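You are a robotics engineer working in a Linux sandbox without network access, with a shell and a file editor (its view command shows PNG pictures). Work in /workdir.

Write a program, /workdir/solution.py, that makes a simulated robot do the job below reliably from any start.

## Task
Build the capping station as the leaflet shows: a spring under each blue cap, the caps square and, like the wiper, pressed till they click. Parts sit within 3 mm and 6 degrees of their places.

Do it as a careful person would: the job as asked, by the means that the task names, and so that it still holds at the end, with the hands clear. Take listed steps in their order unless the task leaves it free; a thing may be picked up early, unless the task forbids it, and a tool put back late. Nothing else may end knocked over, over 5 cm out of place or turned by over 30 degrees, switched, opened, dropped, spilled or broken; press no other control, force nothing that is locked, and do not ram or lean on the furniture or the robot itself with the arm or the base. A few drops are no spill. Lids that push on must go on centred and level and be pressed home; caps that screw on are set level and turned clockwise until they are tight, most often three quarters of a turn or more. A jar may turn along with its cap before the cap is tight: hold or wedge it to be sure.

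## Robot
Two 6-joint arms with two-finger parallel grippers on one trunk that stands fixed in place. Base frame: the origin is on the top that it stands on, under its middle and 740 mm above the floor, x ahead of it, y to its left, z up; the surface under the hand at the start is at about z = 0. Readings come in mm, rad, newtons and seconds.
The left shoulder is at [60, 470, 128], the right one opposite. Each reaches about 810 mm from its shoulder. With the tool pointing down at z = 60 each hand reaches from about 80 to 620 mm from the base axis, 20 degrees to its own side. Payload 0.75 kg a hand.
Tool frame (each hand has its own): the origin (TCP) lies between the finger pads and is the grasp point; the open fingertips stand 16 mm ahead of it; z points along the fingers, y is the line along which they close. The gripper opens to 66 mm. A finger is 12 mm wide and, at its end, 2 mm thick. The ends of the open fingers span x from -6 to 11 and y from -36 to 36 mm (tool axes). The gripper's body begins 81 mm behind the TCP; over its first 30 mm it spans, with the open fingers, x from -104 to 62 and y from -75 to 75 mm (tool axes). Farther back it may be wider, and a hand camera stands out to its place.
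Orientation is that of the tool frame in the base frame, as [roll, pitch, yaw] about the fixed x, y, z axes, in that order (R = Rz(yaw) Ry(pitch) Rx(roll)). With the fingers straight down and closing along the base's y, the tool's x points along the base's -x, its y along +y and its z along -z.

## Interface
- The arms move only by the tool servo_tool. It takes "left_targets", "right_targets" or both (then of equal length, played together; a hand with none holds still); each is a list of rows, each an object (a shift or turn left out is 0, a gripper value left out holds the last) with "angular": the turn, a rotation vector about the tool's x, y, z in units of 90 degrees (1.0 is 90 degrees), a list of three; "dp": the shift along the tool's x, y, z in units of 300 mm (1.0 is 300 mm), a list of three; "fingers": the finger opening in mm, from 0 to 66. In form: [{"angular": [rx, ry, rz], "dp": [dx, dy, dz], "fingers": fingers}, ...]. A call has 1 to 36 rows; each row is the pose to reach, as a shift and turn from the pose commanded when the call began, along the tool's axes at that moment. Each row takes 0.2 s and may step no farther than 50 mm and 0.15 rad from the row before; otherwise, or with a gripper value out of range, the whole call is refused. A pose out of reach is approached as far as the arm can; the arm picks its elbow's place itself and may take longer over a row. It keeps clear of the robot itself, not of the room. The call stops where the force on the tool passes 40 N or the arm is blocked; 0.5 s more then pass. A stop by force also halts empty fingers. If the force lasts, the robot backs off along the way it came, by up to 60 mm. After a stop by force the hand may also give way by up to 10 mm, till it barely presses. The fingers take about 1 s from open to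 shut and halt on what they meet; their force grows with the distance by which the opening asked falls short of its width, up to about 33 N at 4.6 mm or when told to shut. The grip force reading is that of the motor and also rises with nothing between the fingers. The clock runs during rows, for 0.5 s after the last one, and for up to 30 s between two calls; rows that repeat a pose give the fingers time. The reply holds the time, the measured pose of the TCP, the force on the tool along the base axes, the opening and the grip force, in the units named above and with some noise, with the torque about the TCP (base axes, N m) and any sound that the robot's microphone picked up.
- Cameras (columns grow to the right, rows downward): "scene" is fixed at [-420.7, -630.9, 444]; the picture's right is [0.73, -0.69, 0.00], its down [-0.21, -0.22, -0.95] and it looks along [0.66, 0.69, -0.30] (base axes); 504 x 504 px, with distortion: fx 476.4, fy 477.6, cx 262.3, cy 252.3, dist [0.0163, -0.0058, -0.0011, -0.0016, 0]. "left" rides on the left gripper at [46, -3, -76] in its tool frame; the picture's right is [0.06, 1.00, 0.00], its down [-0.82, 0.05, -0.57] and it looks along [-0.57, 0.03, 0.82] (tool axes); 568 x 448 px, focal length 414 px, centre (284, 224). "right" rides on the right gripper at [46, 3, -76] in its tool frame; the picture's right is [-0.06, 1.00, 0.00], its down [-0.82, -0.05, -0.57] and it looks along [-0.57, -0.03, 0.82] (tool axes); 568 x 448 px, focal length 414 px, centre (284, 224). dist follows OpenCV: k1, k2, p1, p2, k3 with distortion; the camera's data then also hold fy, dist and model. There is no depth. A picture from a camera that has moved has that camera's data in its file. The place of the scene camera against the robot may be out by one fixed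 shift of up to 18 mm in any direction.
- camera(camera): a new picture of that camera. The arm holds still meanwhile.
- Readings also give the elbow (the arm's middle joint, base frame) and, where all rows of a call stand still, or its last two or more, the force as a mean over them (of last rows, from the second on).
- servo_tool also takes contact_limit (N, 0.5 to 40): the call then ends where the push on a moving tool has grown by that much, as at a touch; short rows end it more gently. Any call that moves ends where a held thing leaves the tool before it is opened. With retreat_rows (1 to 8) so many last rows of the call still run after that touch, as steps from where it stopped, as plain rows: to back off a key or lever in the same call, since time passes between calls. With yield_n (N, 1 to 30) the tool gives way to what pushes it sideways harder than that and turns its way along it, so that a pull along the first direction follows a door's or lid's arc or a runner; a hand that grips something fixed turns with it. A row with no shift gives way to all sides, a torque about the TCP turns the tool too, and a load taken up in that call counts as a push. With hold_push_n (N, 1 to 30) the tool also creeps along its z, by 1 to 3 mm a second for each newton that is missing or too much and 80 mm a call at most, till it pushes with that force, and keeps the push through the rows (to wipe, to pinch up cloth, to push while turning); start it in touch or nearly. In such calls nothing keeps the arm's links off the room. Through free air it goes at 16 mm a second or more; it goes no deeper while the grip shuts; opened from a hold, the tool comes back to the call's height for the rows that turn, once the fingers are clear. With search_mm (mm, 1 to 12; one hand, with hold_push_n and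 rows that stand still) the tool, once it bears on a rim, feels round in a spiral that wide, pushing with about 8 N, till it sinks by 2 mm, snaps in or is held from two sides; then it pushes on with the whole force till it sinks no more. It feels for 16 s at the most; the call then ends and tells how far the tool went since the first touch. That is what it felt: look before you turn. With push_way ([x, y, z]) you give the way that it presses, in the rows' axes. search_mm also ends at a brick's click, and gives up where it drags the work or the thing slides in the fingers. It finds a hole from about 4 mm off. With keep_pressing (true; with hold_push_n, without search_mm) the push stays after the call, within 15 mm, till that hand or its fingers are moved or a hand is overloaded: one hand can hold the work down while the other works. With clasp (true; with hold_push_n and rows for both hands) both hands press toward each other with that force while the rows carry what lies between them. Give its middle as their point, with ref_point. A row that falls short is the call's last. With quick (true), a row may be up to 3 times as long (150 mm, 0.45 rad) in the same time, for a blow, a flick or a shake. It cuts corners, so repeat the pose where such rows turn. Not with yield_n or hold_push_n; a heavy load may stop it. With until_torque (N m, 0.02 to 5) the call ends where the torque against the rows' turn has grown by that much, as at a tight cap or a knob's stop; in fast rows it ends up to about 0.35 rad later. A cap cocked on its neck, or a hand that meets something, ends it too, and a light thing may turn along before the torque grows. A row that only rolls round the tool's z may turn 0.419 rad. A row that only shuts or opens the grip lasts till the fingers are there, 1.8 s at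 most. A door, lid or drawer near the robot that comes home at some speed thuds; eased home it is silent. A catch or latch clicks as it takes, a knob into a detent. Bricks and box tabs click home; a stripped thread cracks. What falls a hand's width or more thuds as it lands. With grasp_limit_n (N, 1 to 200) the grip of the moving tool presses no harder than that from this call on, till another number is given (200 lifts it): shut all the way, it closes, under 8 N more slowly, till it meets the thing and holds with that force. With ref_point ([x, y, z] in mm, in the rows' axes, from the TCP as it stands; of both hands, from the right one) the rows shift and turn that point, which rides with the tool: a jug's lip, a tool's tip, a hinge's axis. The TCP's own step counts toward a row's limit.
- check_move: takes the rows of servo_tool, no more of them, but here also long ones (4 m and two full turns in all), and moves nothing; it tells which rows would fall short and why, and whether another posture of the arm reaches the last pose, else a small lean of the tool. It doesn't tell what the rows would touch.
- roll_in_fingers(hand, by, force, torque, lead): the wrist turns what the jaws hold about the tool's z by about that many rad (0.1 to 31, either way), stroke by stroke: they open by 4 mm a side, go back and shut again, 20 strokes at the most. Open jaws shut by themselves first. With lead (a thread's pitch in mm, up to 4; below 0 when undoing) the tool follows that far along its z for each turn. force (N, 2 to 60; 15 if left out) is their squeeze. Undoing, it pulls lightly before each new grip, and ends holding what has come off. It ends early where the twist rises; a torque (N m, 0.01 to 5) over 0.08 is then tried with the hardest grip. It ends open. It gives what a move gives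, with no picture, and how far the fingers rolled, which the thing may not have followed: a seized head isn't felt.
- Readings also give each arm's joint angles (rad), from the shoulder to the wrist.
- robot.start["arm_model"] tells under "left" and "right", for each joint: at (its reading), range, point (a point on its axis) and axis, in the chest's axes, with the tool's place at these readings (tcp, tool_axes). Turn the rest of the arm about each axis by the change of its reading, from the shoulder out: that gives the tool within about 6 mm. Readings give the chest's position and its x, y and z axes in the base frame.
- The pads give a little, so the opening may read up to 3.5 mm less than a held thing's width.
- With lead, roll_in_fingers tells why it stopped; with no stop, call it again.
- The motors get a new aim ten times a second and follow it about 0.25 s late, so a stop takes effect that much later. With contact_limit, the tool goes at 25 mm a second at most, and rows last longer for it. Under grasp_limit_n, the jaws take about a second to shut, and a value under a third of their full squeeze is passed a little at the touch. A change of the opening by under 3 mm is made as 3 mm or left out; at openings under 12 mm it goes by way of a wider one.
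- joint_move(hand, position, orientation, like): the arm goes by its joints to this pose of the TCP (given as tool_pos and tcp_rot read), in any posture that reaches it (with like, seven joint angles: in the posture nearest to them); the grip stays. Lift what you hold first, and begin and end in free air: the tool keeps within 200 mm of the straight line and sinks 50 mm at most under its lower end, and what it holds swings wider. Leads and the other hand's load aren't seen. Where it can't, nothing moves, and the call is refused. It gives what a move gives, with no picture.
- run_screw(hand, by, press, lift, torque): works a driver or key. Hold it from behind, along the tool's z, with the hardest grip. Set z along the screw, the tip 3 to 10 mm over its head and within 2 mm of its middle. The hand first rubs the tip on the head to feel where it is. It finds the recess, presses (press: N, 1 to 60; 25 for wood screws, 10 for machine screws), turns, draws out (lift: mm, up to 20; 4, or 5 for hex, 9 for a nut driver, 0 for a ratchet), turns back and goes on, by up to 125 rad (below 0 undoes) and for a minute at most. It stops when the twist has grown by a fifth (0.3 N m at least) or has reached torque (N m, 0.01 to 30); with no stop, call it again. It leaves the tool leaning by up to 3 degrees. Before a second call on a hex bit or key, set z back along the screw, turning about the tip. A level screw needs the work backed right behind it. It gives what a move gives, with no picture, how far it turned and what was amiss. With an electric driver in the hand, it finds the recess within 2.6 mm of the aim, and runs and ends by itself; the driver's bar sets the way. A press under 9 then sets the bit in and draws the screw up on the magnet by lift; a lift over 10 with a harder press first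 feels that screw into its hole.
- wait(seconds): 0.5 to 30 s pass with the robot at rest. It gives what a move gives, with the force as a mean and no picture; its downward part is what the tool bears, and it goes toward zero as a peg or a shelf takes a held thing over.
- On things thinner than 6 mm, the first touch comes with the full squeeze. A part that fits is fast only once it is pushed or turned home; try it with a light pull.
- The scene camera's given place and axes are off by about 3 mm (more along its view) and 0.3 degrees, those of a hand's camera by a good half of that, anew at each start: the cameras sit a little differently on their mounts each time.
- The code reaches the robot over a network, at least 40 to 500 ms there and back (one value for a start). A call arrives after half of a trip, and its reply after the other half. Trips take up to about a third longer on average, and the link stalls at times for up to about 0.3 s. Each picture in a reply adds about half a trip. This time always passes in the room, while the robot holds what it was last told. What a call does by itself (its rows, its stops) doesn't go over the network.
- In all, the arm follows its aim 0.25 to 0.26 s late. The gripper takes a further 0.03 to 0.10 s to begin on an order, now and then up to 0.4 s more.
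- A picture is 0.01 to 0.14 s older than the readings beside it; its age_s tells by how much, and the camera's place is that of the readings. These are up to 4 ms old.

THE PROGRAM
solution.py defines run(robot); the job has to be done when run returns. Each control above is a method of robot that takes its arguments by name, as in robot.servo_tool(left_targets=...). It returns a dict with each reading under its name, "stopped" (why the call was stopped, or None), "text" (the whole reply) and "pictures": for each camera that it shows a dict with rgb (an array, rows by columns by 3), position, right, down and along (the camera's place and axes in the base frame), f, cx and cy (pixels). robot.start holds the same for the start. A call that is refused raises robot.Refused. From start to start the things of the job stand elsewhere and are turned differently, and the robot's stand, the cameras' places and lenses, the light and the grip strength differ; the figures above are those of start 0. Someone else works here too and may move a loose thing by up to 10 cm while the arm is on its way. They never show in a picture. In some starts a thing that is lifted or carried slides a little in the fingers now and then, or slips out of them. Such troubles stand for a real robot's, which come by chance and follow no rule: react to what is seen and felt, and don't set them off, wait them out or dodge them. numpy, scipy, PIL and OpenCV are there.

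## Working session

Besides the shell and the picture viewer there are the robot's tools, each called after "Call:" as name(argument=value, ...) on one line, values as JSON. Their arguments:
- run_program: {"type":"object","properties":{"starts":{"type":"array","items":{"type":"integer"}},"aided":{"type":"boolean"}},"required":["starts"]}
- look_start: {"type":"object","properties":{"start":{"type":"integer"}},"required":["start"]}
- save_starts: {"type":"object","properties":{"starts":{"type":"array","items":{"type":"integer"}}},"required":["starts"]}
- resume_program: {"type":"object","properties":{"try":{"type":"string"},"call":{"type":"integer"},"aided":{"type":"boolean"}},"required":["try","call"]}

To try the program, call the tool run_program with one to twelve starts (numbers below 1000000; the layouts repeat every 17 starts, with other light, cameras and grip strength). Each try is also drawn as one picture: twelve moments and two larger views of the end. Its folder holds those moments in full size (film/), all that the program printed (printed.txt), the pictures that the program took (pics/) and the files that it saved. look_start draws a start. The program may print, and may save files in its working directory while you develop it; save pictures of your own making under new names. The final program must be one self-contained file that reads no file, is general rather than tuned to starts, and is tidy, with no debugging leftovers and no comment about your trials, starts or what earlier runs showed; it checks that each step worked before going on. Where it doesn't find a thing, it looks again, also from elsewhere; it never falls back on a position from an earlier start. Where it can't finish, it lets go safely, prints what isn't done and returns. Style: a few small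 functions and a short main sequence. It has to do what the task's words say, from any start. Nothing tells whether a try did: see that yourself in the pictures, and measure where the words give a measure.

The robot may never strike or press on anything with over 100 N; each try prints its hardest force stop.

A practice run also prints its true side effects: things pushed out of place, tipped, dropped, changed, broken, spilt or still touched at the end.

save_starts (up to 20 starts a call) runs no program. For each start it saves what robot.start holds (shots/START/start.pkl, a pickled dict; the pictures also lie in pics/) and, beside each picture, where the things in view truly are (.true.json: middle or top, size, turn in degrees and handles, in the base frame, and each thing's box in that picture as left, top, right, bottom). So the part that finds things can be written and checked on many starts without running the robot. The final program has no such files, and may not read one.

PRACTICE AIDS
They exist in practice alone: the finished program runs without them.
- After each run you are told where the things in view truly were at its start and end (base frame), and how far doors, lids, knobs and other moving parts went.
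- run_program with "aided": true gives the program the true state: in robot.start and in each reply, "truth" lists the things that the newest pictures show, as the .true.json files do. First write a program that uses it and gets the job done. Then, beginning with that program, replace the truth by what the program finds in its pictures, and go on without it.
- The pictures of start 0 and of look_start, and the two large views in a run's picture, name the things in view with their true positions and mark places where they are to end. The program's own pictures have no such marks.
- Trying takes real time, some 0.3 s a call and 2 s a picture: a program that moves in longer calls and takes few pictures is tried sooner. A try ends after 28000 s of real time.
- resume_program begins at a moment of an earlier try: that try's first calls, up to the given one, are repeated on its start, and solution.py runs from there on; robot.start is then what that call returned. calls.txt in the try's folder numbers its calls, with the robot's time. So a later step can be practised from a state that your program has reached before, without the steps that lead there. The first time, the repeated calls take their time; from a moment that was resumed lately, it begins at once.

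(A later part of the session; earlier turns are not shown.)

View /workdir/runs/002_start1/pics/000_scene.png

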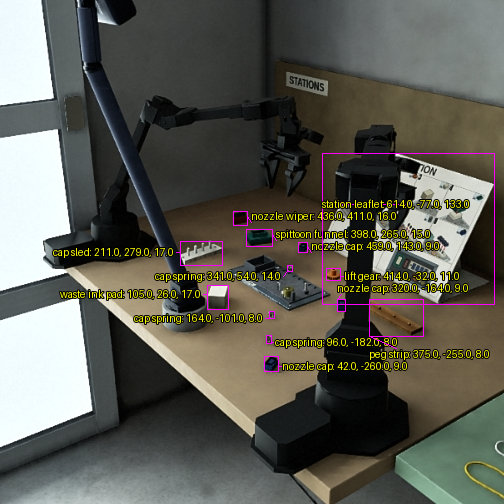

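View /workdir/runs/002_start1/pics/000_left.png

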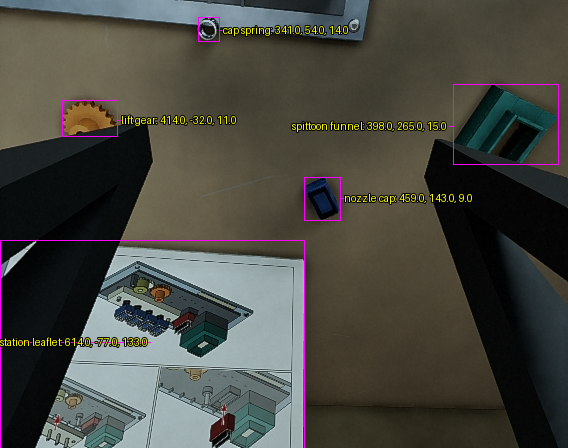

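```bash
cd /workdir; mkdir -p tmp; cat > tmp/list.py <<'E'
import json,glob,collections
for s in range(17):
    allt={}
    for c in ['scene','left','right']:
        d=json.load(open(f'shots/{s}/pics/000_{c}.true.json'))
        for t in d['things']:
            allt[(t['name'],tuple(t['centre']))]=t
    print('---',s)
    for k,t in sorted(allt.items()):
        print('  ',t['name'],t['centre'],t['size'],t['yaw'],t['tilt'],t['foot_top_z'],{a:b for a,b in t.items() if a not in ('name','centre','size','yaw','tilt','foot_top_z','box')} or '')
E
python3 tmp/list.py
python3 - <<'E'
import pickle, numpy as np
from PIL import Image
for g,rng in enumerate([range(0,6),range(6,12),range(12,17)]):
    W=Image.new('RGB',(504*3,504*2))
    for i,s in enumerate(rng):
        d=pickle.load(open(f'/workdir/shots/{s}/start.pkl','rb'))
        W.paste(Image.fromarray(d['pictures']['scene']['rgb']),(504*(i%3),504*(i//3)))
    W.save(f'/workdir/tmp/scenes{g}.png')
E
```

```text
--- 0
   cap sled [84.0, 102.0, 17.0] [124.0, 40.0, 34.0] -99.0 0 [0.0, 34.0] 
   cap spring [255.0, -128.0, 8.0] [12.0, 12.0, 15.0] -20.0 0 [0.0, 15.0] 
   cap spring [264.0, 204.0, 8.0] [12.0, 12.0, 15.0] 101.0 0 [0.0, 15.0] 
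   cap spring [365.0, -93.0, 8.0] [12.0, 12.0, 15.0] 170.0 0 [0.0, 15.0] 
   cap spring [423.0, -57.0, 8.0] [12.0, 12.0, 15.0] 28.0 0 [0.0, 15.0] 
   lift gear [144.0, -7.0, 11.0] [36.0, 36.0, 22.0] -115.0 0 [0.0, 22.0] 
   nozzle cap [222.0, -195.0, 9.0] [18.0, 28.0, 17.0] -78.0 0 [0.0, 17.0] 
   nozzle cap [288.0, -259.0, 9.0] [18.0, 28.0, 17.0] 89.0 0 [0.0, 17.0] 
   nozzle cap [427.0, -114.0, 9.0] [18.0, 28.0, 17.0] 60.0 0 [0.0, 17.0] 
   nozzle cap [507.0, -270.0, 9.0] [18.0, 28.0, 17.0] 34.0 0 [0.0, 17.0] 
   nozzle wiper [342.0, 280.0, 16.0] [12.0, 40.0, 32.0] 140.0 0 [0.0, 32.0] 
   peg strip [375.0, -255.0, 8.0] [180.0, 36.0, 16.0] -90.0 0 [0.0, 16.0] 
   spittoon funnel [127.0, 322.0, 15.0] [47.0, 63.0, 30.0] 64.0 0 [0.0, 30.0] 
   station leaflet [619.0, 59.0, 133.0] [420.0, 193.0, 265.0] -87.0 0 [0.0, 265.0] 
   waste ink pad [435.0, 43.0, 17.0] [40.0, 56.0, 34.0] -146.0 0 [0.0, 34.0] 
--- 1
   cap sled [211.0, 279.0, 17.0] [124.0, 40.0, 34.0] -176.0 0 [0.0, 34.0] 
   cap spring [96.0, -182.0, 8.0] [12.0, 12.0, 15.0] 66.0 0 [0.0, 15.0] 
   cap spring [164.0, -101.0, 8.0] [12.0, 12.0, 15.0] -95.0 0 [0.0, 15.0] 
   cap spring [341.0, 54.0, 14.0] [12.0, 12.0, 15.0] -75.0 0 [6.0, 21.0] 
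   lift gear [414.0, -32.0, 11.0] [36.0, 36.0, 22.0] 115.0 0 [0.0, 22.0] 
   nozzle cap [42.0, -260.0, 9.0] [18.0, 28.0, 17.0] 116.0 0 [0.0, 17.0] 
   nozzle cap [320.0, -164.0, 9.0] [18.0, 28.0, 17.0] -41.0 0 [0.0, 17.0] 
   nozzle cap [459.0, 143.0, 9.0] [18.0, 28.0, 17.0] -58.0 0 [0.0, 17.0] 
   nozzle wiper [436.0, 411.0, 16.0] [12.0, 40.0, 32.0] 81.0 0 [0.0, 32.0] 
   peg strip [375.0, -255.0, 8.0] [180.0, 36.0, 16.0] -90.0 0 [0.0, 16.0] 
   spittoon funnel [398.0, 265.0, 15.0] [47.0, 63.0, 30.0] 72.0 0 [0.0, 30.0] 
   station leaflet [614.0, -77.0, 133.0] [420.0, 193.0, 265.0] -91.0 0 [0.0, 265.0] 
   waste ink pad [105.0, 26.0, 17.0] [40.0, 56.0, 34.0] 138.0 0 [0.0, 34.0] 
--- 2
   cap sled [359.0, 242.0, 17.0] [124.0, 40.0, 34.0] 68.0 0 [0.0, 34.0] 
   cap spring [93.0, -62.0, 8.0] [12.0, 12.0, 15.0] 109.0 0 [0.0, 15.0] 
   cap spring [159.0, -126.0, 8.0] [12.0, 12.0, 15.0] -139.0 0 [0.0, 15.0] 
   cap spring [308.0, 32.0, 18.0] [12.0, 12.0, 15.0] -138.0 0 [10.0, 25.0] 
   cap spring [475.0, -304.0, 8.0] [12.0, 12.0, 15.0] 129.0 0 [0.0, 15.0] 
   lift gear [433.0, -60.0, 11.0] [36.0, 36.0, 22.0] 149.0 0 [0.0, 22.0] 
   nozzle cap [290.0, -382.0, 9.0] [18.0, 28.0, 17.0] 157.0 0 [0.0, 17.0] 
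   nozzle cap [378.0, -130.0, 9.0] [18.0, 28.0, 17.0] 125.0 0 [0.0, 17.0] 
   nozzle cap [425.0, -190.0, 9.0] [18.0, 28.0, 17.0] -154.0 0 [0.0, 17.0] 
   nozzle cap [524.0, -202.0, 9.0] [18.0, 28.0, 17.0] 165.0 0 [0.0, 17.0] 
   nozzle wiper [235.0, 436.0, 16.0] [12.0, 40.0, 32.0] -95.0 0 [0.0, 32.0] 
   peg strip [375.0, -255.0, 8.0] [180.0, 36.0, 16.0] -90.0 0 [0.0, 16.0] 
   spittoon funnel [240.0, 224.0, 15.0] [47.0, 63.0, 30.0] 106.0 0 [0.0, 30.0] 
   station leaflet [626.0, 57.0, 133.0] [420.0, 193.0, 265.0] -88.0 0 [0.0, 265.0] 
   waste ink pad [337.0, 447.0, 17.0] [40.0, 56.0, 34.0] 144.0 0 [0.0, 34.0] 
--- 3
   cap sled [442.0, 358.0, 17.0] [124.0, 40.0, 34.0] 97.0 0 [0.0, 34.0] 
   cap spring [327.0, 110.0, 8.0] [12.0, 12.0, 15.0] 93.0 0 [0.0, 15.0] 
   cap spring [353.0, -102.0, 8.0] [12.0, 12.0, 15.0] -159.0 0 [0.0, 15.0] 
   cap spring [369.0, -16.0, 8.0] [12.0, 12.0, 15.0] 97.0 0 [0.0, 15.0] 
   lift gear [106.0, -61.0, 11.0] [36.0, 36.0, 22.0] -157.0 0 [0.0, 22.0] 
   nozzle cap [142.0, -119.0, 9.0] [18.0, 28.0, 17.0] -173.0 0 [0.0, 17.0] 
   nozzle cap [231.0, -151.0, 9.0] [18.0, 28.0, 17.0] 93.0 0 [0.0, 17.0] 
   nozzle cap [337.0, 27.0, 9.0] [18.0, 28.0, 17.0] 97.0 0 [0.0, 17.0] 
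   nozzle cap [389.0, -279.0, 9.0] [18.0, 28.0, 17.0] 14.0 0 [0.0, 17.0] 
   nozzle wiper [202.0, 232.0, 16.0] [12.0, 40.0, 32.0] 7.0 0 [0.0, 32.0] 
   peg strip [325.0, -255.0, 8.0] [180.0, 36.0, 16.0] -90.0 0 [0.0, 16.0] 
   spittoon funnel [37.0, 99.0, 15.0] [47.0, 63.0, 30.0] 123.0 0 [0.0, 30.0] 
   station leaflet [554.0, -16.0, 133.0] [420.0, 193.0, 265.0] -85.0 0 [0.0, 265.0] 
   waste ink pad [28.0, 198.0, 17.0] [40.0, 56.0, 34.0] -146.0 0 [0.0, 34.0] 
--- 4
   cap sled [429.0, 315.0, 17.0] [124.0, 40.0, 34.0] -144.0 0 [0.0, 34.0] 
   cap spring [205.0, -131.0, 8.0] [12.0, 12.0, 15.0] 93.0 0 [0.0, 15.0] 
   cap spring [291.0, -280.0, 8.0] [12.0, 12.0, 15.0] 11.0 0 [0.0, 15.0] 
   cap spring [481.0, -70.0, 8.0] [12.0, 12.0, 15.0] -162.0 0 [0.0, 15.0] 
   cap spring [482.0, -185.0, 8.0] [12.0, 12.0, 15.0] 165.0 0 [0.0, 15.0] 
   lift gear [265.0, -149.0, 11.0] [36.0, 36.0, 22.0] -72.0 0 [0.0, 22.0] 
   nozzle cap [318.0, -335.0, 9.0] [18.0, 28.0, 17.0] -18.0 0 [0.0, 17.0] 
   nozzle cap [355.0, -427.0, 9.0] [18.0, 28.0, 17.0] 40.0 0 [0.0, 17.0] 
   nozzle cap [441.0, -260.0, 9.0] [18.0, 28.0, 17.0] 151.0 0 [0.0, 17.0] 
   nozzle wiper [363.0, 206.0, 16.0] [12.0, 40.0, 32.0] -61.0 0 [0.0, 32.0] 
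   peg strip [375.0, -255.0, 8.0] [180.0, 36.0, 16.0] -90.0 0 [0.0, 16.0] 
   spittoon funnel [178.0, 331.0, 15.0] [47.0, 63.0, 30.0] -172.0 0 [0.0, 30.0] 
   station leaflet [615.0, 0.0, 133.0] [420.0, 193.0, 265.0] -92.0 0 [0.0, 265.0] 
   waste ink pad [440.0, 111.0, 17.0] [40.0, 56.0, 34.0] 161.0 0 [0.0, 34.0] 
--- 5
   cap sled [356.0, 405.0, 17.0] [124.0, 40.0, 34.0] -92.0 0 [0.0, 34.0] 
   cap spring [60.0, -244.0, 8.0] [12.0, 12.0, 15.0] -124.0 0 [0.0, 15.0] 
   cap spring [77.0, -349.0, 8.0] [12.0, 12.0, 15.0] -162.0 0 [0.0, 15.0] 
   cap spring [213.0, 91.0, 18.0] [12.0, 12.0, 15.0] -144.0 0 [10.0, 25.0] 
   cap spring [237.0, -89.0, 8.0] [12.0, 12.0, 15.0] 58.0 0 [0.0, 15.0] 
   lift gear [190.0, -238.0, 11.0] [36.0, 36.0, 22.0] 53.0 0 [0.0, 22.0] 
   nozzle cap [282.0, 95.0, 9.0] [18.0, 28.0, 17.0] 125.0 0 [0.0, 17.0] 
   nozzle cap [351.0, -18.0, 9.0] [18.0, 28.0, 17.0] -1.0 0 [0.0, 17.0] 
   nozzle cap [413.0, -170.0, 9.0] [18.0, 28.0, 17.0] 171.0 0 [0.0, 17.0] 
   nozzle cap [414.0, -234.0, 9.0] [18.0, 28.0, 17.0] 71.0 0 [0.0, 17.0] 
   nozzle wiper [318.0, 214.0, 16.0] [12.0, 40.0, 32.0] -174.0 0 [0.0, 32.0] 
   peg strip [275.0, -205.0, 8.0] [180.0, 36.0, 16.0] -90.0 0 [0.0, 16.0] 
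   spittoon funnel [264.0, 508.0, 15.0] [47.0, 63.0, 30.0] 169.0 0 [0.0, 30.0] 
   station leaflet [535.0, 147.0, 133.0] [420.0, 193.0, 265.0] -90.0 0 [0.0, 265.0] 
   waste ink pad [254.0, 335.0, 17.0] [40.0, 56.0, 34.0] 121.0 0 [0.0, 34.0] 
--- 6
   cap sled [377.0, 270.0, 17.0] [124.0, 40.0, 34.0] 70.0 0 [0.0, 34.0] 
   cap spring [217.0, -136.0, 14.0] [12.0, 12.0, 15.0] 33.0 0 [6.0, 21.0] 
   cap spring [395.0, -170.0, 8.0] [12.0, 12.0, 15.0] 11.0 0 [0.0, 15.0] 
   cap spring [487.0, -206.0, 8.0] [12.0, 12.0, 15.0] 29.0 0 [0.0, 15.0] 
   lift gear [415.0, -85.0, 11.0] [36.0, 36.0, 22.0] 157.0 0 [0.0, 22.0] 
   nozzle cap [225.0, -261.0, 9.0] [18.0, 28.0, 17.0] -62.0 0 [0.0, 17.0] 
   nozzle cap [279.0, -306.0, 9.0] [18.0, 28.0, 17.0] 101.0 0 [0.0, 17.0] 
   nozzle cap [326.0, -386.0, 9.0] [18.0, 28.0, 17.0] 116.0 0 [0.0, 17.0] 
   nozzle wiper [286.0, 185.0, 16.0] [12.0, 40.0, 32.0] -40.0 0 [0.0, 32.0] 
   peg strip [375.0, -305.0, 8.0] [180.0, 36.0, 16.0] -90.0 0 [0.0, 16.0] 
   spittoon funnel [93.0, 63.0, 15.0] [47.0, 63.0, 30.0] -34.0 0 [0.0, 30.0] 
   station leaflet [624.0, 22.0, 133.0] [420.0, 193.0, 265.0] -91.0 0 [0.0, 265.0] 
   waste ink pad [413.0, 62.0, 17.0] [40.0, 56.0, 34.0] 133.0 0 [0.0, 34.0] 
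--- 7
   cap sled [503.0, 300.0, 17.0] [124.0, 40.0, 34.0] -158.0 0 [0.0, 34.0] 
   cap spring [171.0, -151.0, 8.0] [12.0, 12.0, 15.0] -165.0 0 [0.0, 15.0] 
   cap spring [207.0, 5.0, 8.0] [12.0, 12.0, 15.0] -55.0 0 [0.0, 15.0] 
   cap spring [310.0, -150.0, 8.0] [12.0, 12.0, 15.0] -166.0 0 [0.0, 15.0] 
   cap spring [353.0, -32.0, 8.0] [12.0, 12.0, 15.0] 141.0 0 [0.0, 15.0] 
   lift gear [383.0, -100.0, 11.0] [36.0, 36.0, 22.0] -87.0 0 [0.0, 22.0] 
   nozzle cap [188.0, -194.0, 9.0] [18.0, 28.0, 17.0] 125.0 0 [0.0, 17.0] 
   nozzle cap [221.0, -287.0, 9.0] [18.0, 28.0, 17.0] -154.0 0 [0.0, 17.0] 
   nozzle cap [244.0, -347.0, 9.0] [18.0, 28.0, 17.0] 87.0 0 [0.0, 17.0] 
   nozzle cap [381.0, 92.0, 9.0] [18.0, 28.0, 17.0] -12.0 0 [0.0, 17.0] 
   nozzle wiper [348.0, 303.0, 16.0] [12.0, 40.0, 32.0] -47.0 0 [0.0, 32.0] 
   peg strip [375.0, -255.0, 8.0] [180.0, 36.0, 16.0] -90.0 0 [0.0, 16.0] 
   spittoon funnel [79.0, 208.0, 15.0] [47.0, 63.0, 30.0] -62.0 0 [0.0, 30.0] 
   station leaflet [540.0, -96.0, 133.0] [420.0, 193.0, 265.0] -83.0 0 [0.0, 265.0] 
   waste ink pad [133.0, 317.0, 17.0] [40.0, 56.0, 34.0] -163.0 0 [0.0, 34.0] 
--- 8
   cap sled [423.0, 32.0, 17.0] [124.0, 40.0, 34.0] 51.0 0 [0.0, 34.0] 
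   cap spring [196.0, -386.0, 8.0] [12.0, 12.0, 15.0] -77.0 0 [0.0, 15.0] 
   cap spring [323.0, -306.0, 8.0] [12.0, 12.0, 15.0] -13.0 0 [0.0, 15.0] 
   cap spring [556.0, -325.0, 8.0] [12.0, 12.0, 15.0] -9.0 0 [0.0, 15.0] 
   lift gear [146.0, -164.0, 11.0] [36.0, 36.0, 22.0] 4.0 0 [0.0, 22.0] 
   nozzle cap [90.0, -332.0, 9.0] [18.0, 28.0, 17.0] -23.0 0 [0.0, 17.0] 
   nozzle cap [283.0, -175.0, 9.0] [18.0, 28.0, 17.0] -179.0 0 [0.0, 17.0] 
   nozzle cap [335.0, -448.0, 9.0] [18.0, 28.0, 17.0] -91.0 0 [0.0, 17.0] 
   nozzle cap [467.0, -133.0, 9.0] [18.0, 28.0, 17.0] 153.0 0 [0.0, 17.0] 
   nozzle wiper [422.0, 262.0, 16.0] [12.0, 40.0, 32.0] -125.0 0 [0.0, 32.0] 
   peg strip [375.0, -255.0, 8.0] [180.0, 36.0, 16.0] -90.0 0 [0.0, 16.0] 
   spittoon funnel [87.0, 167.0, 15.0] [47.0, 63.0, 30.0] -118.0 0 [0.0, 30.0] 
   waste ink pad [409.0, 185.0, 17.0] [40.0, 56.0, 34.0] -13.0 0 [0.0, 34.0] 
--- 9
   cap sled [315.0, 404.0, 17.0] [124.0, 40.0, 34.0] 60.0 0 [0.0, 34.0] 
   cap spring [136.0, -97.0, 8.0] [12.0, 12.0, 15.0] 99.0 0 [0.0, 15.0] 
   cap spring [341.0, -162.0, 8.0] [12.0, 12.0, 15.0] -66.0 0 [0.0, 15.0] 
   cap spring [389.0, -55.0, 8.0] [12.0, 12.0, 15.0] 69.0 0 [0.0, 15.0] 
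   lift gear [410.0, -247.0, 11.0] [36.0, 36.0, 22.0] 73.0 0 [0.0, 22.0] 
   nozzle cap [148.0, -289.0, 9.0] [18.0, 28.0, 17.0] 25.0 0 [0.0, 17.0] 
   nozzle cap [187.0, -244.0, 9.0] [18.0, 28.0, 17.0] -174.0 0 [0.0, 17.0] 
   nozzle cap [250.0, -274.0, 9.0] [18.0, 28.0, 17.0] -79.0 0 [0.0, 17.0] 
   nozzle cap [436.0, -91.0, 9.0] [18.0, 28.0, 17.0] -131.0 0 [0.0, 17.0] 
   nozzle wiper [294.0, 265.0, 16.0] [12.0, 40.0, 32.0] -53.0 0 [0.0, 32.0] 
   peg strip [325.0, -305.0, 8.0] [180.0, 36.0, 16.0] -90.0 0 [0.0, 16.0] 
   spittoon funnel [386.0, 118.0, 15.0] [47.0, 63.0, 30.0] -107.0 0 [0.0, 30.0] 
   station leaflet [578.0, -53.0, 133.0] [420.0, 193.0, 265.0] -92.0 0 [0.0, 265.0] 
   waste ink pad [371.0, 19.0, 17.0] [40.0, 56.0, 34.0] -28.0 0 [0.0, 34.0] 
--- 10
   cap sled [423.0, 401.0, 17.0] [124.0, 40.0, 34.0] 143.0 0 [0.0, 34.0] 
   cap spring [273.0, -229.0, 8.0] [12.0, 12.0, 15.0] 65.0 0 [0.0, 15.0] 
   cap spring [387.0, 43.0, 8.0] [12.0, 12.0, 15.0] 64.0 0 [0.0, 15.0] 
   cap spring [401.0, -265.0, 6.0] [12.0, 12.0, 15.0] -141.0 90 [-2.0, 13.0] 
   nozzle cap [218.0, -297.0, 9.0] [18.0, 28.0, 17.0] -85.0 0 [0.0, 17.0] 
   nozzle cap [231.0, -101.0, 9.0] [18.0, 28.0, 17.0] -29.0 0 [0.0, 17.0] 
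   nozzle cap [317.0, -381.0, 9.0] [18.0, 28.0, 17.0] -83.0 0 [0.0, 17.0] 
   nozzle cap [402.0, 131.0, 9.0] [18.0, 28.0, 17.0] 75.0 0 [0.0, 17.0] 
   nozzle wiper [443.0, 34.0, 16.0] [12.0, 40.0, 32.0] -172.0 0 [0.0, 32.0] 
   peg strip [394.0, -209.0, 8.0] [180.0, 36.0, 16.0] -55.0 0 [0.0, 16.0] 
   spittoon funnel [107.0, 293.0, 15.0] [47.0, 63.0, 30.0] 109.0 0 [0.0, 30.0] 
   station leaflet [603.0, 99.0, 133.0] [420.0, 193.0, 265.0] -86.0 0 [0.0, 265.0] 
   waste ink pad [333.0, 298.0, 17.0] [40.0, 56.0, 34.0] -82.0 0 [0.0, 34.0] 
--- 11
   cap sled [389.0, 262.0, 17.0] [124.0, 40.0, 34.0] -85.0 0 [0.0, 34.0] 
   cap spring [286.0, -41.0, 18.0] [12.0, 12.0, 15.0] -131.0 0 [10.0, 25.0] 
   cap spring [320.0, -163.0, 8.0] [12.0, 12.0, 15.0] 40.0 0 [0.0, 15.0] 
   cap spring [382.0, 42.0, 8.0] [12.0, 12.0, 15.0] -17.0 0 [0.0, 15.0] 
   cap spring [427.0, -404.0, 8.0] [12.0, 12.0, 15.0] -175.0 0 [0.0, 15.0] 
   lift gear [192.0, -230.0, 11.0] [36.0, 36.0, 22.0] -20.0 0 [0.0, 22.0] 
   nozzle cap [203.0, -400.0, 9.0] [18.0, 28.0, 17.0] -125.0 0 [0.0, 17.0] 
   nozzle cap [246.0, -199.0, 9.0] [18.0, 28.0, 17.0] -176.0 0 [0.0, 17.0] 
   nozzle cap [271.0, -354.0, 9.0] [18.0, 28.0, 17.0] -173.0 0 [0.0, 17.0] 
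   nozzle cap [288.0, -234.0, 9.0] [18.0, 28.0, 17.0] -20.0 0 [0.0, 17.0] 
   peg strip [375.0, -255.0, 8.0] [180.0, 36.0, 16.0] -90.0 0 [0.0, 16.0] 
   spittoon funnel [408.0, 426.0, 15.0] [47.0, 63.0, 30.0] 13.0 0 [0.0, 30.0] 
--- 12
   cap sled [435.0, 149.0, 17.0] [124.0, 40.0, 34.0] 88.0 0 [0.0, 34.0] 
   cap spring [278.0, -75.0, 8.0] [12.0, 12.0, 15.0] -167.0 0 [0.0, 15.0] 
   cap spring [368.0, -396.0, 8.0] [12.0, 12.0, 15.0] 32.0 0 [0.0, 15.0] 
   cap spring [421.0, -33.0, 8.0] [12.0, 12.0, 15.0] 158.0 0 [0.0, 15.0] 
   lift gear [302.0, -234.0, 11.0] [36.0, 36.0, 22.0] -107.0 0 [0.0, 22.0] 
   nozzle cap [250.0, -116.0, 9.0] [18.0, 28.0, 17.0] -26.0 0 [0.0, 17.0] 
   nozzle cap [366.0, -86.0, 9.0] [18.0, 28.0, 17.0] 80.0 0 [0.0, 17.0] 
   nozzle cap [377.0, 114.0, 9.0] [18.0, 28.0, 17.0] 161.0 0 [0.0, 17.0] 
   nozzle cap [448.0, -96.0, 9.0] [18.0, 28.0, 17.0] 49.0 0 [0.0, 17.0] 
   nozzle wiper [458.0, 273.0, 16.0] [12.0, 40.0, 32.0] -75.0 0 [0.0, 32.0] 
   peg strip [375.0, -205.0, 8.0] [180.0, 36.0, 16.0] -90.0 0 [0.0, 16.0] 
   spittoon funnel [81.0, 178.0, 15.0] [47.0, 63.0, 30.0] 120.0 0 [0.0, 30.0] 
   station leaflet [601.0, 70.0, 133.0] [420.0, 193.0, 265.0] -91.0 0 [0.0, 265.0] 
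   waste ink pad [128.0, 286.0, 17.0] [40.0, 56.0, 34.0] -131.0 0 [0.0, 34.0] 
--- 13
   cap sled [287.0, 280.0, 17.0] [124.0, 40.0, 34.0] 179.0 0 [0.0, 34.0] 
   cap spring [169.0, -42.0, 8.0] [12.0, 12.0, 15.0] -114.0 0 [0.0, 15.0] 
   cap spring [408.0, 108.0, 8.0] [12.0, 12.0, 15.0] 142.0 0 [0.0, 15.0] 
   cap spring [435.0, -276.0, 8.0] [12.0, 12.0, 15.0] -108.0 0 [0.0, 15.0] 
   lift gear [201.0, -163.0, 11.0] [36.0, 36.0, 22.0] 31.0 0 [0.0, 22.0] 
   nozzle cap [32.0, -190.0, 9.0] [18.0, 28.0, 17.0] 100.0 0 [0.0, 17.0] 
   nozzle cap [443.0, -77.0, 9.0] [18.0, 28.0, 17.0] 73.0 0 [0.0, 17.0] 
   nozzle cap [445.0, -165.0, 9.0] [18.0, 28.0, 17.0] -122.0 0 [0.0, 17.0] 
   nozzle wiper [432.0, 24.0, 16.0] [12.0, 40.0, 32.0] -30.0 0 [0.0, 32.0] 
   peg strip [375.0, -255.0, 8.0] [180.0, 36.0, 16.0] -90.0 0 [0.0, 16.0] 
   spittoon funnel [418.0, 185.0, 15.0] [47.0, 63.0, 30.0] -51.0 0 [0.0, 30.0] 
   station leaflet [607.0, -20.0, 133.0] [420.0, 193.0, 265.0] -95.0 0 [0.0, 265.0] 
   waste ink pad [188.0, 374.0, 17.0] [40.0, 56.0, 34.0] -15.0 0 [0.0, 34.0] 
--- 14
   cap sled [392.0, 322.0, 17.0] [124.0, 40.0, 34.0] 161.0 0 [0.0, 34.0] 
   cap spring [306.0, -56.0, 18.0] [12.0, 12.0, 15.0] -145.0 0 [10.0, 25.0] 
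   cap spring [357.0, -300.0, 8.0] [12.0, 12.0, 15.0] 14.0 0 [0.0, 15.0] 
   cap spring [434.0, -223.0, 6.0] [12.0, 12.0, 15.0] 101.0 90 [-2.0, 13.0] 
   nozzle cap [207.0, -216.0, 9.0] [18.0, 28.0, 17.0] -59.0 0 [0.0, 17.0] 
   nozzle cap [248.0, -153.0, 9.0] [18.0, 28.0, 17.0] 44.0 0 [0.0, 17.0] 
   nozzle cap [303.0, -168.0, 9.0] [18.0, 28.0, 17.0] -59.0 0 [0.0, 17.0] 
   nozzle cap [414.0, -415.0, 9.0] [18.0, 28.0, 17.0] 128.0 0 [0.0, 17.0] 
   peg strip [453.0, -189.0, 8.0] [180.0, 36.0, 16.0] -71.0 0 [0.0, 16.0] 
   spittoon funnel [262.0, 226.0, 15.0] [47.0, 63.0, 30.0] 167.0 0 [0.0, 30.0] 
   station leaflet [624.0, 29.0, 133.0] [420.0, 193.0, 265.0] -90.0 0 [0.0, 265.0] 
   waste ink pad [390.0, 117.0, 17.0] [40.0, 56.0, 34.0] 2.0 0 [0.0, 34.0] 
--- 15
   cap sled [218.0, 235.0, 17.0] [124.0, 40.0, 34.0] -72.0 0 [0.0, 34.0] 
   cap spring [195.0, -119.0, 8.0] [12.0, 12.0, 15.0] 120.0 0 [0.0, 15.0] 
   cap spring [438.0, -20.0, 8.0] [12.0, 12.0, 15.0] -139.0 0 [0.0, 15.0] 
   cap spring [475.0, -131.0, 8.0] [12.0, 12.0, 15.0] 139.0 0 [0.0, 15.0] 
   lift gear [380.0, -112.0, 11.0] [36.0, 36.0, 22.0] -148.0 0 [0.0, 22.0] 
   nozzle cap [82.0, -179.0, 9.0] [18.0, 28.0, 17.0] -154.0 0 [0.0, 17.0] 
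   nozzle cap [88.0, -268.0, 9.0] [18.0, 28.0, 17.0] 71.0 0 [0.0, 17.0] 
   nozzle cap [176.0, -306.0, 9.0] [18.0, 28.0, 17.0] -42.0 0 [0.0, 17.0] 
   nozzle cap [436.0, -354.0, 9.0] [18.0, 28.0, 17.0] 63.0 0 [0.0, 17.0] 
   nozzle wiper [485.0, 331.0, 16.0] [12.0, 40.0, 32.0] 17.0 0 [0.0, 32.0] 
   peg strip [375.0, -255.0, 8.0] [180.0, 36.0, 16.0] -90.0 0 [0.0, 16.0] 
   spittoon funnel [86.0, 293.0, 15.0] [47.0, 63.0, 30.0] 111.0 0 [0.0, 30.0] 
   waste ink pad [442.0, 122.0, 17.0] [40.0, 56.0, 34.0] 23.0 0 [0.0, 34.0] 
--- 16
   cap sled [347.0, 307.0, 17.0] [124.0, 40.0, 34.0] 89.0 0 [0.0, 34.0] 
   cap spring [277.0, -44.0, 14.0] [12.0, 12.0, 15.0] 108.0 0 [6.0, 21.0] 
   cap spring [371.0, -35.0, 8.0] [12.0, 12.0, 15.0] 173.0 0 [0.0, 15.0] 
   cap spring [420.0, -188.0, 8.0] [12.0, 12.0, 15.0] -99.0 0 [0.0, 15.0] 
   nozzle cap [398.0, 49.0, 9.0] [18.0, 28.0, 17.0] -54.0 0 [0.0, 17.0] 
   nozzle cap [428.0, -233.0, 9.0] [18.0, 28.0, 17.0] -30.0 0 [0.0, 17.0] 
   nozzle cap [455.0, -19.0, 9.0] [18.0, 28.0, 17.0] 164.0 0 [0.0, 17.0] 
   nozzle cap [509.0, -343.0, 9.0] [18.0, 28.0, 17.0] 4.0 0 [0.0, 17.0] 
   nozzle wiper [272.0, 382.0, 16.0] [12.0, 40.0, 32.0] -22.0 0 [0.0, 32.0] 
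   peg strip [375.0, -205.0, 8.0] [180.0, 36.0, 16.0] -90.0 0 [0.0, 16.0] 
   spittoon funnel [160.0, 300.0, 15.0] [47.0, 63.0, 30.0] -45.0 0 [0.0, 30.0] 
   station leaflet [597.0, 54.0, 133.0] [420.0, 193.0, 265.0] -92.0 0 [0.0, 265.0] 
   waste ink pad [433.0, 419.0, 17.0] [40.0, 56.0, 34.0] 140.0 0 [0.0, 34.0] 
```

View /workdir/tmp/scenes0.png

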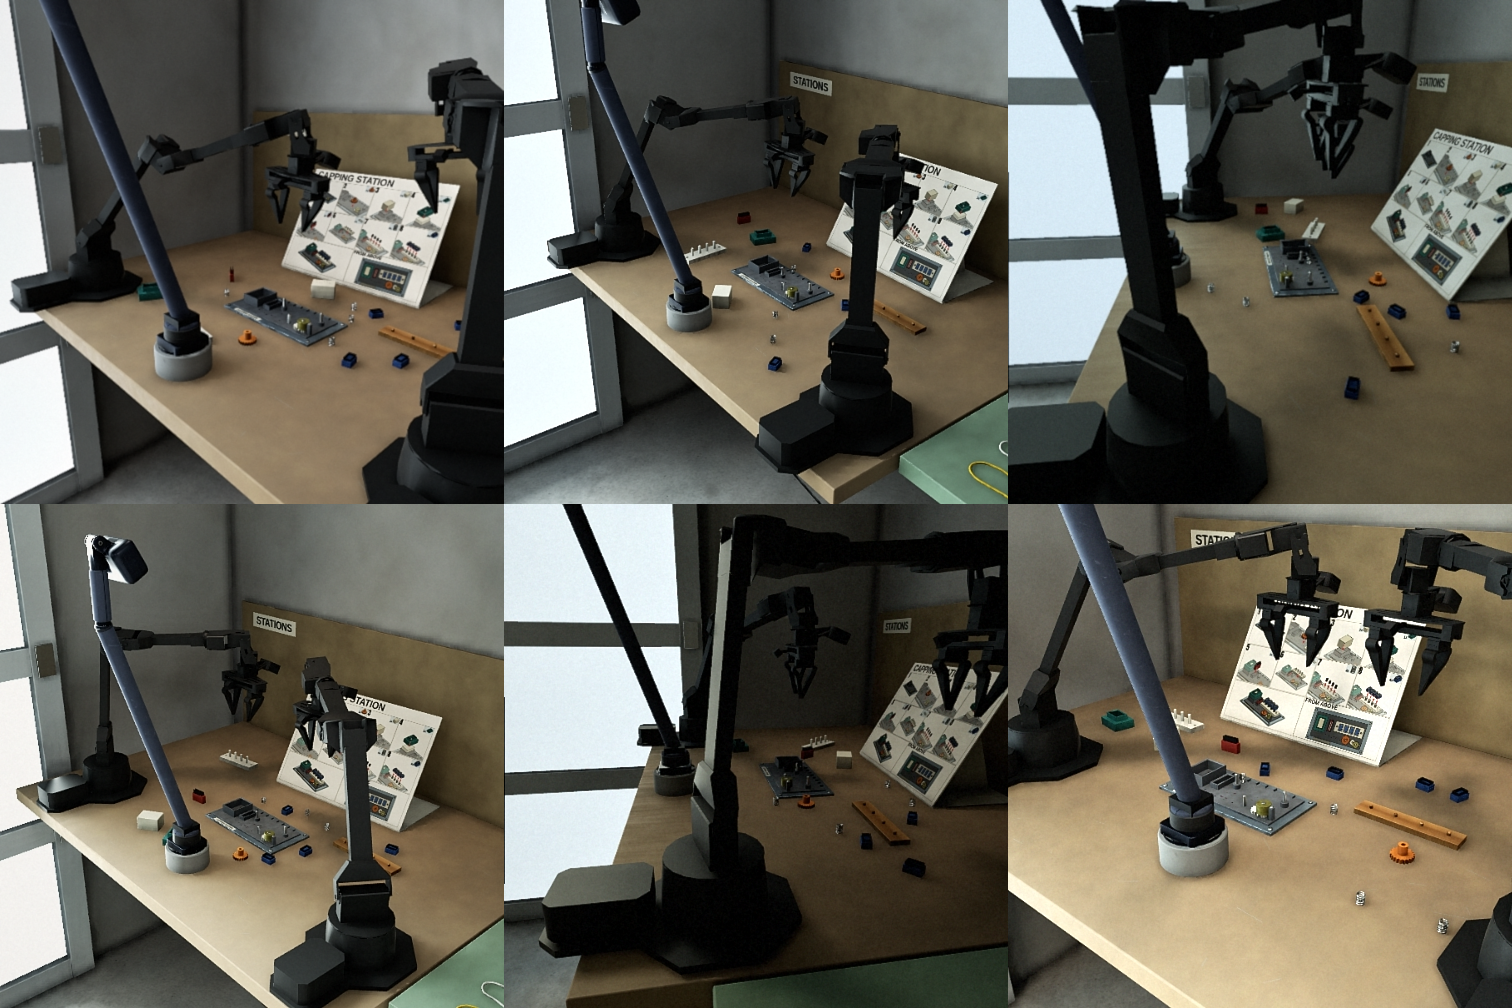

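View /workdir/tmp/scenes1.png

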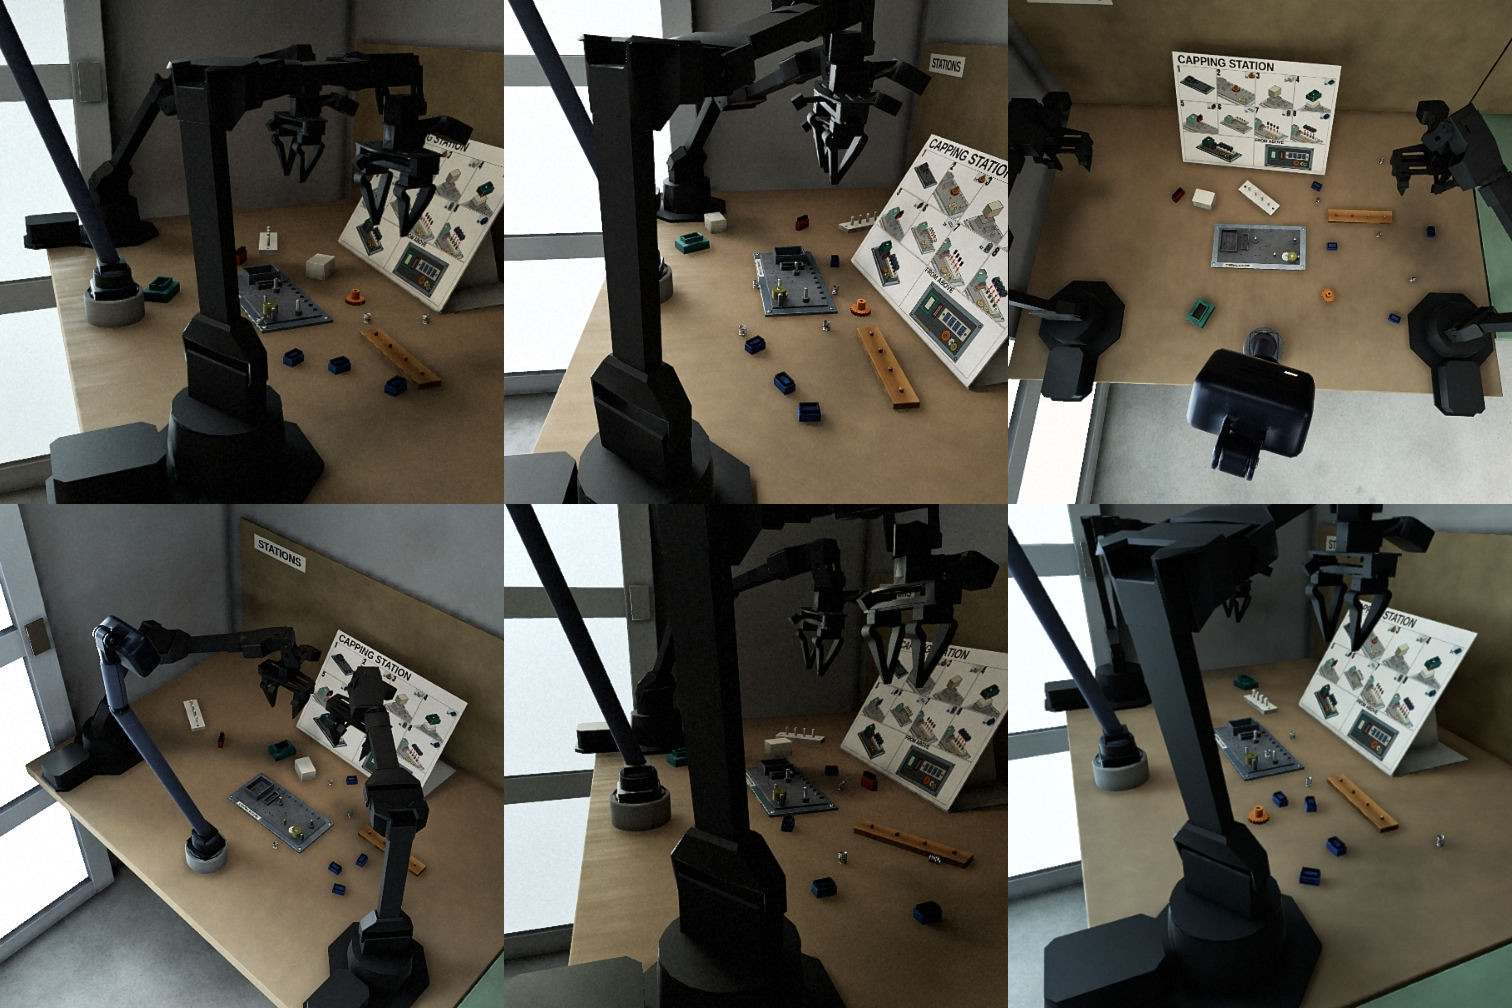

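View /workdir/tmp/scenes2.png

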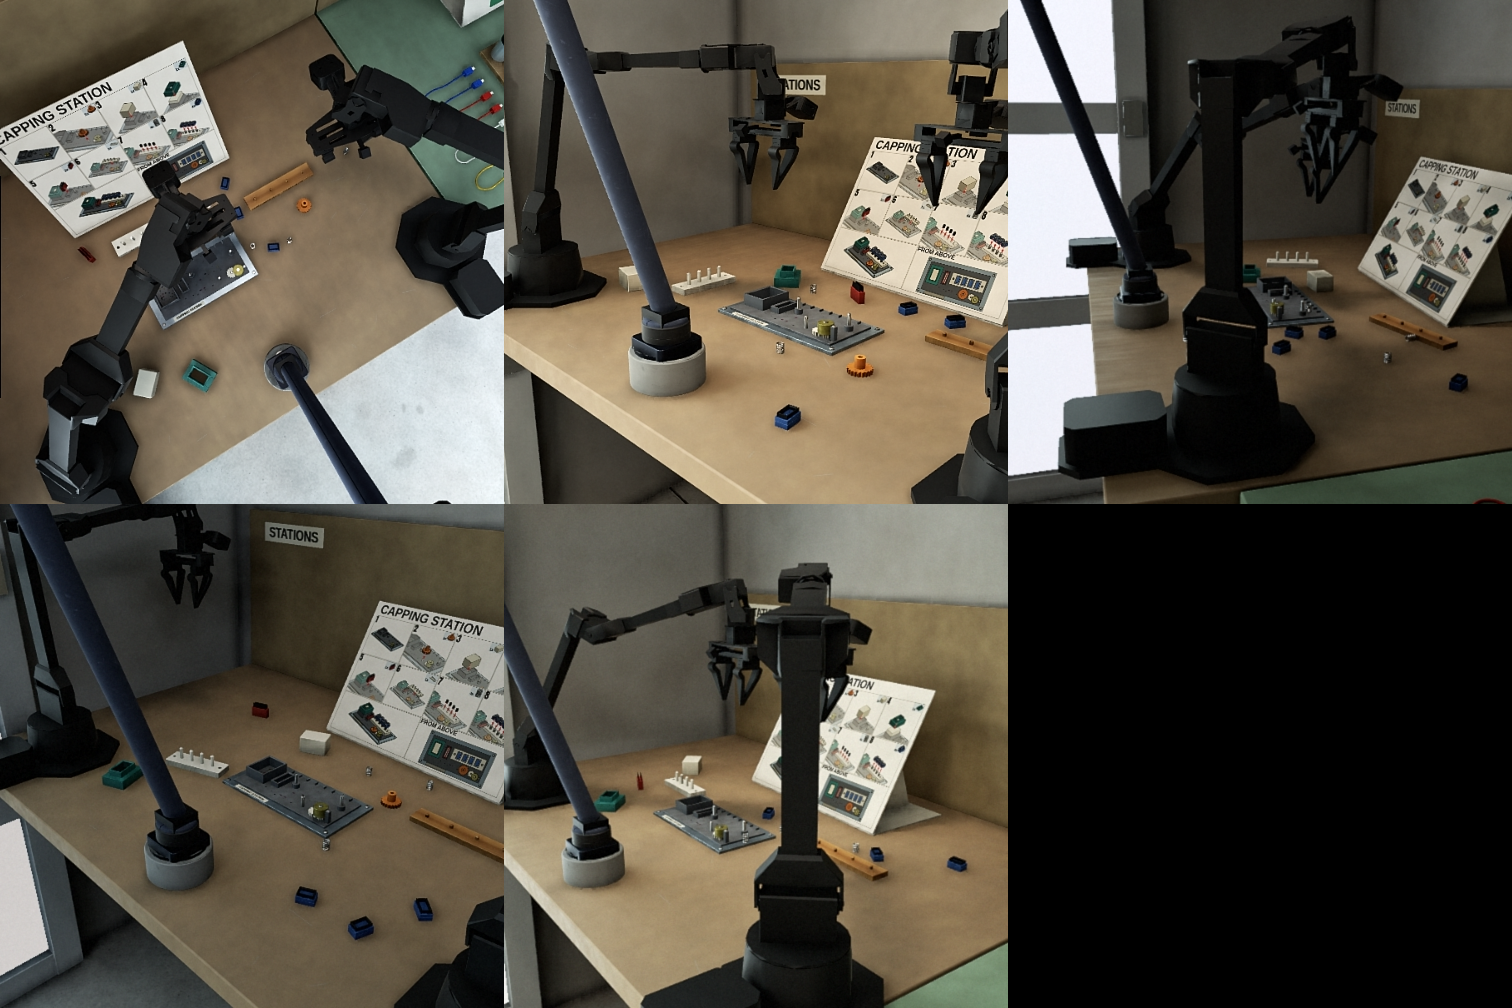

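```bash
cd /workdir; python3 - <<'E'
import pickle, numpy as np
from PIL import Image
for g,rng in enumerate([range(0,9),range(9,17)]):
    W=Image.new('RGB',(568*3,448*3))
    for i,s in enumerate(rng):
        d=pickle.load(open(f'/workdir/shots/{s}/start.pkl','rb'))
        W.paste(Image.fromarray(d['pictures']['left']['rgb']),(568*(i%3),448*(i//3)))
        print(s,d['left_tool_pos'],d['right_tool_pos'],d['chest position'],d['pictures']['left']['f'],d['pictures']['right']['f'],d['pictures']['left']['rgb'].shape,d['pictures']['scene']['position'],d['pictures']['scene']['f'], d['arm_model']['left']['point'][1])
    W.save(f'/workdir/tmp/lefts{g}.png')
E
```

```text
0 [287.1, 11.5, 219.3] [332.4, -299.0, 292.4] [0.1, 0.1, 127.9] 414.1 414.1 (448, 568, 3) [-420.7 -630.9  444. ] 476.4 [60.0, 470.0, 0.0]
1 [341.5, 88.1, 220.6] [340.9, -240.7, 222.1] [0.1, 0.0, 128.1] 414.1 414.1 (448, 568, 3) [ -680.7 -1204.4   783. ] 693.8 [60.0, 470.0, 0.0]
2 [349.0, 48.5, 219.8] [281.7, -214.3, 291.5] [0.1, 0.1, 128.0] 414.1 414.1 (448, 568, 3) [ 117.4 -854.1  403.4] 442.0 [60.0, 470.0, 0.0]
3 [352.3, 224.5, 221.3] [340.0, -85.9, 219.8] [-0.0, -0.2, 127.9] 414.1 414.1 (448, 568, 3) [ -772.7 -1156.5   854.6] 693.8 [60.0, 470.0, 0.0]
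4 [287.0, 23.7, 219.4] [430.6, -389.3, 245.3] [0.1, 0.1, 127.9] 414.1 414.1 (448, 568, 3) [  41.3 -938.8  336.3] 428.4 [60.0, 470.0, 0.0]
5 [343.5, 77.6, 220.2] [319.4, -148.5, 221.3] [0.1, 0.1, 128.0] 414.1 414.1 (448, 568, 3) [-491.  -524.3  491.1] 588.0 [60.0, 470.0, 0.0]
6 [350.6, 38.0, 219.3] [347.5, -311.5, 222.7] [-0.1, -0.1, 128.0] 414.1 414.1 (448, 568, 3) [ -125.  -1130.5   491.8] 693.8 [60.0, 470.0, 0.0]
7 [349.9, 41.8, 219.0] [304.8, -180.7, 282.1] [-0.1, 0.2, 127.9] 414.1 414.1 (448, 568, 3) [ 130.7 -821.1  456. ] 495.1 [60.0, 470.0, 0.0]
8 [394.8, 468.8, 202.2] [288.1, -304.1, 330.8] [-0.2, -0.0, 128.1] 414.1 414.1 (448, 568, 3) [-123.5  -37.7 1058.2] 411.9 [60.0, 470.0, 0.0]
9 [344.1, 76.5, 219.8] [312.2, -164.5, 265.6] [-0.2, -0.2, 127.9] 414.1 414.1 (448, 568, 3) [-640.4 -799.6 1350.9] 693.8 [60.0, 470.0, 0.0]
10 [342.9, 83.6, 241.5] [310.4, -280.0, 280.6] [0.1, 0.1, 127.9] 414.1 414.1 (448, 568, 3) [  -5.  -835.9  372.1] 521.4 [60.0, 470.0, 0.0]
11 [394.3, 469.0, 201.9] [279.9, -311.3, 319.5] [0.1, 0.0, 128.0] 414.1 414.1 (448, 568, 3) [ -38.2 -852.7  459.9] 480.9 [60.0, 470.0, 0.0]
12 [287.6, 27.0, 259.6] [302.0, -289.7, 270.2] [0.0, -0.1, 127.9] 414.1 414.1 (448, 568, 3) [  92.9    7.1 1030.8] 436.7 [60.0, 470.0, 0.0]
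13 [319.2, 151.0, 221.6] [365.2, -200.6, 222.0] [0.0, -0.2, 128.0] 414.1 414.1 (448, 568, 3) [-462.3 -671.2  387. ] 652.4 [60.0, 470.0, 0.0]
14 [349.6, 41.6, 219.9] [285.9, -208.4, 305.8] [-0.2, 0.0, 128.0] 414.1 414.1 (448, 568, 3) [  -99.3 -1248.3   417.4] 692.0 [60.0, 470.0, 0.0]
15 [396.0, 471.4, 265.5] [336.5, -429.1, 272.5] [-0.1, -0.2, 128.0] 414.1 414.1 (448, 568, 3) [-413.1 -603.7  554.2] 588.4 [60.0, 470.0, 0.0]
16 [342.8, 85.9, 253.7] [283.0, -212.1, 282.7] [0.0, 0.0, 128.0] 414.1 414.1 (448, 568, 3) [ -393.9 -1026.8   505.5] 693.8 [60.0, 470.0, 0.0]
```

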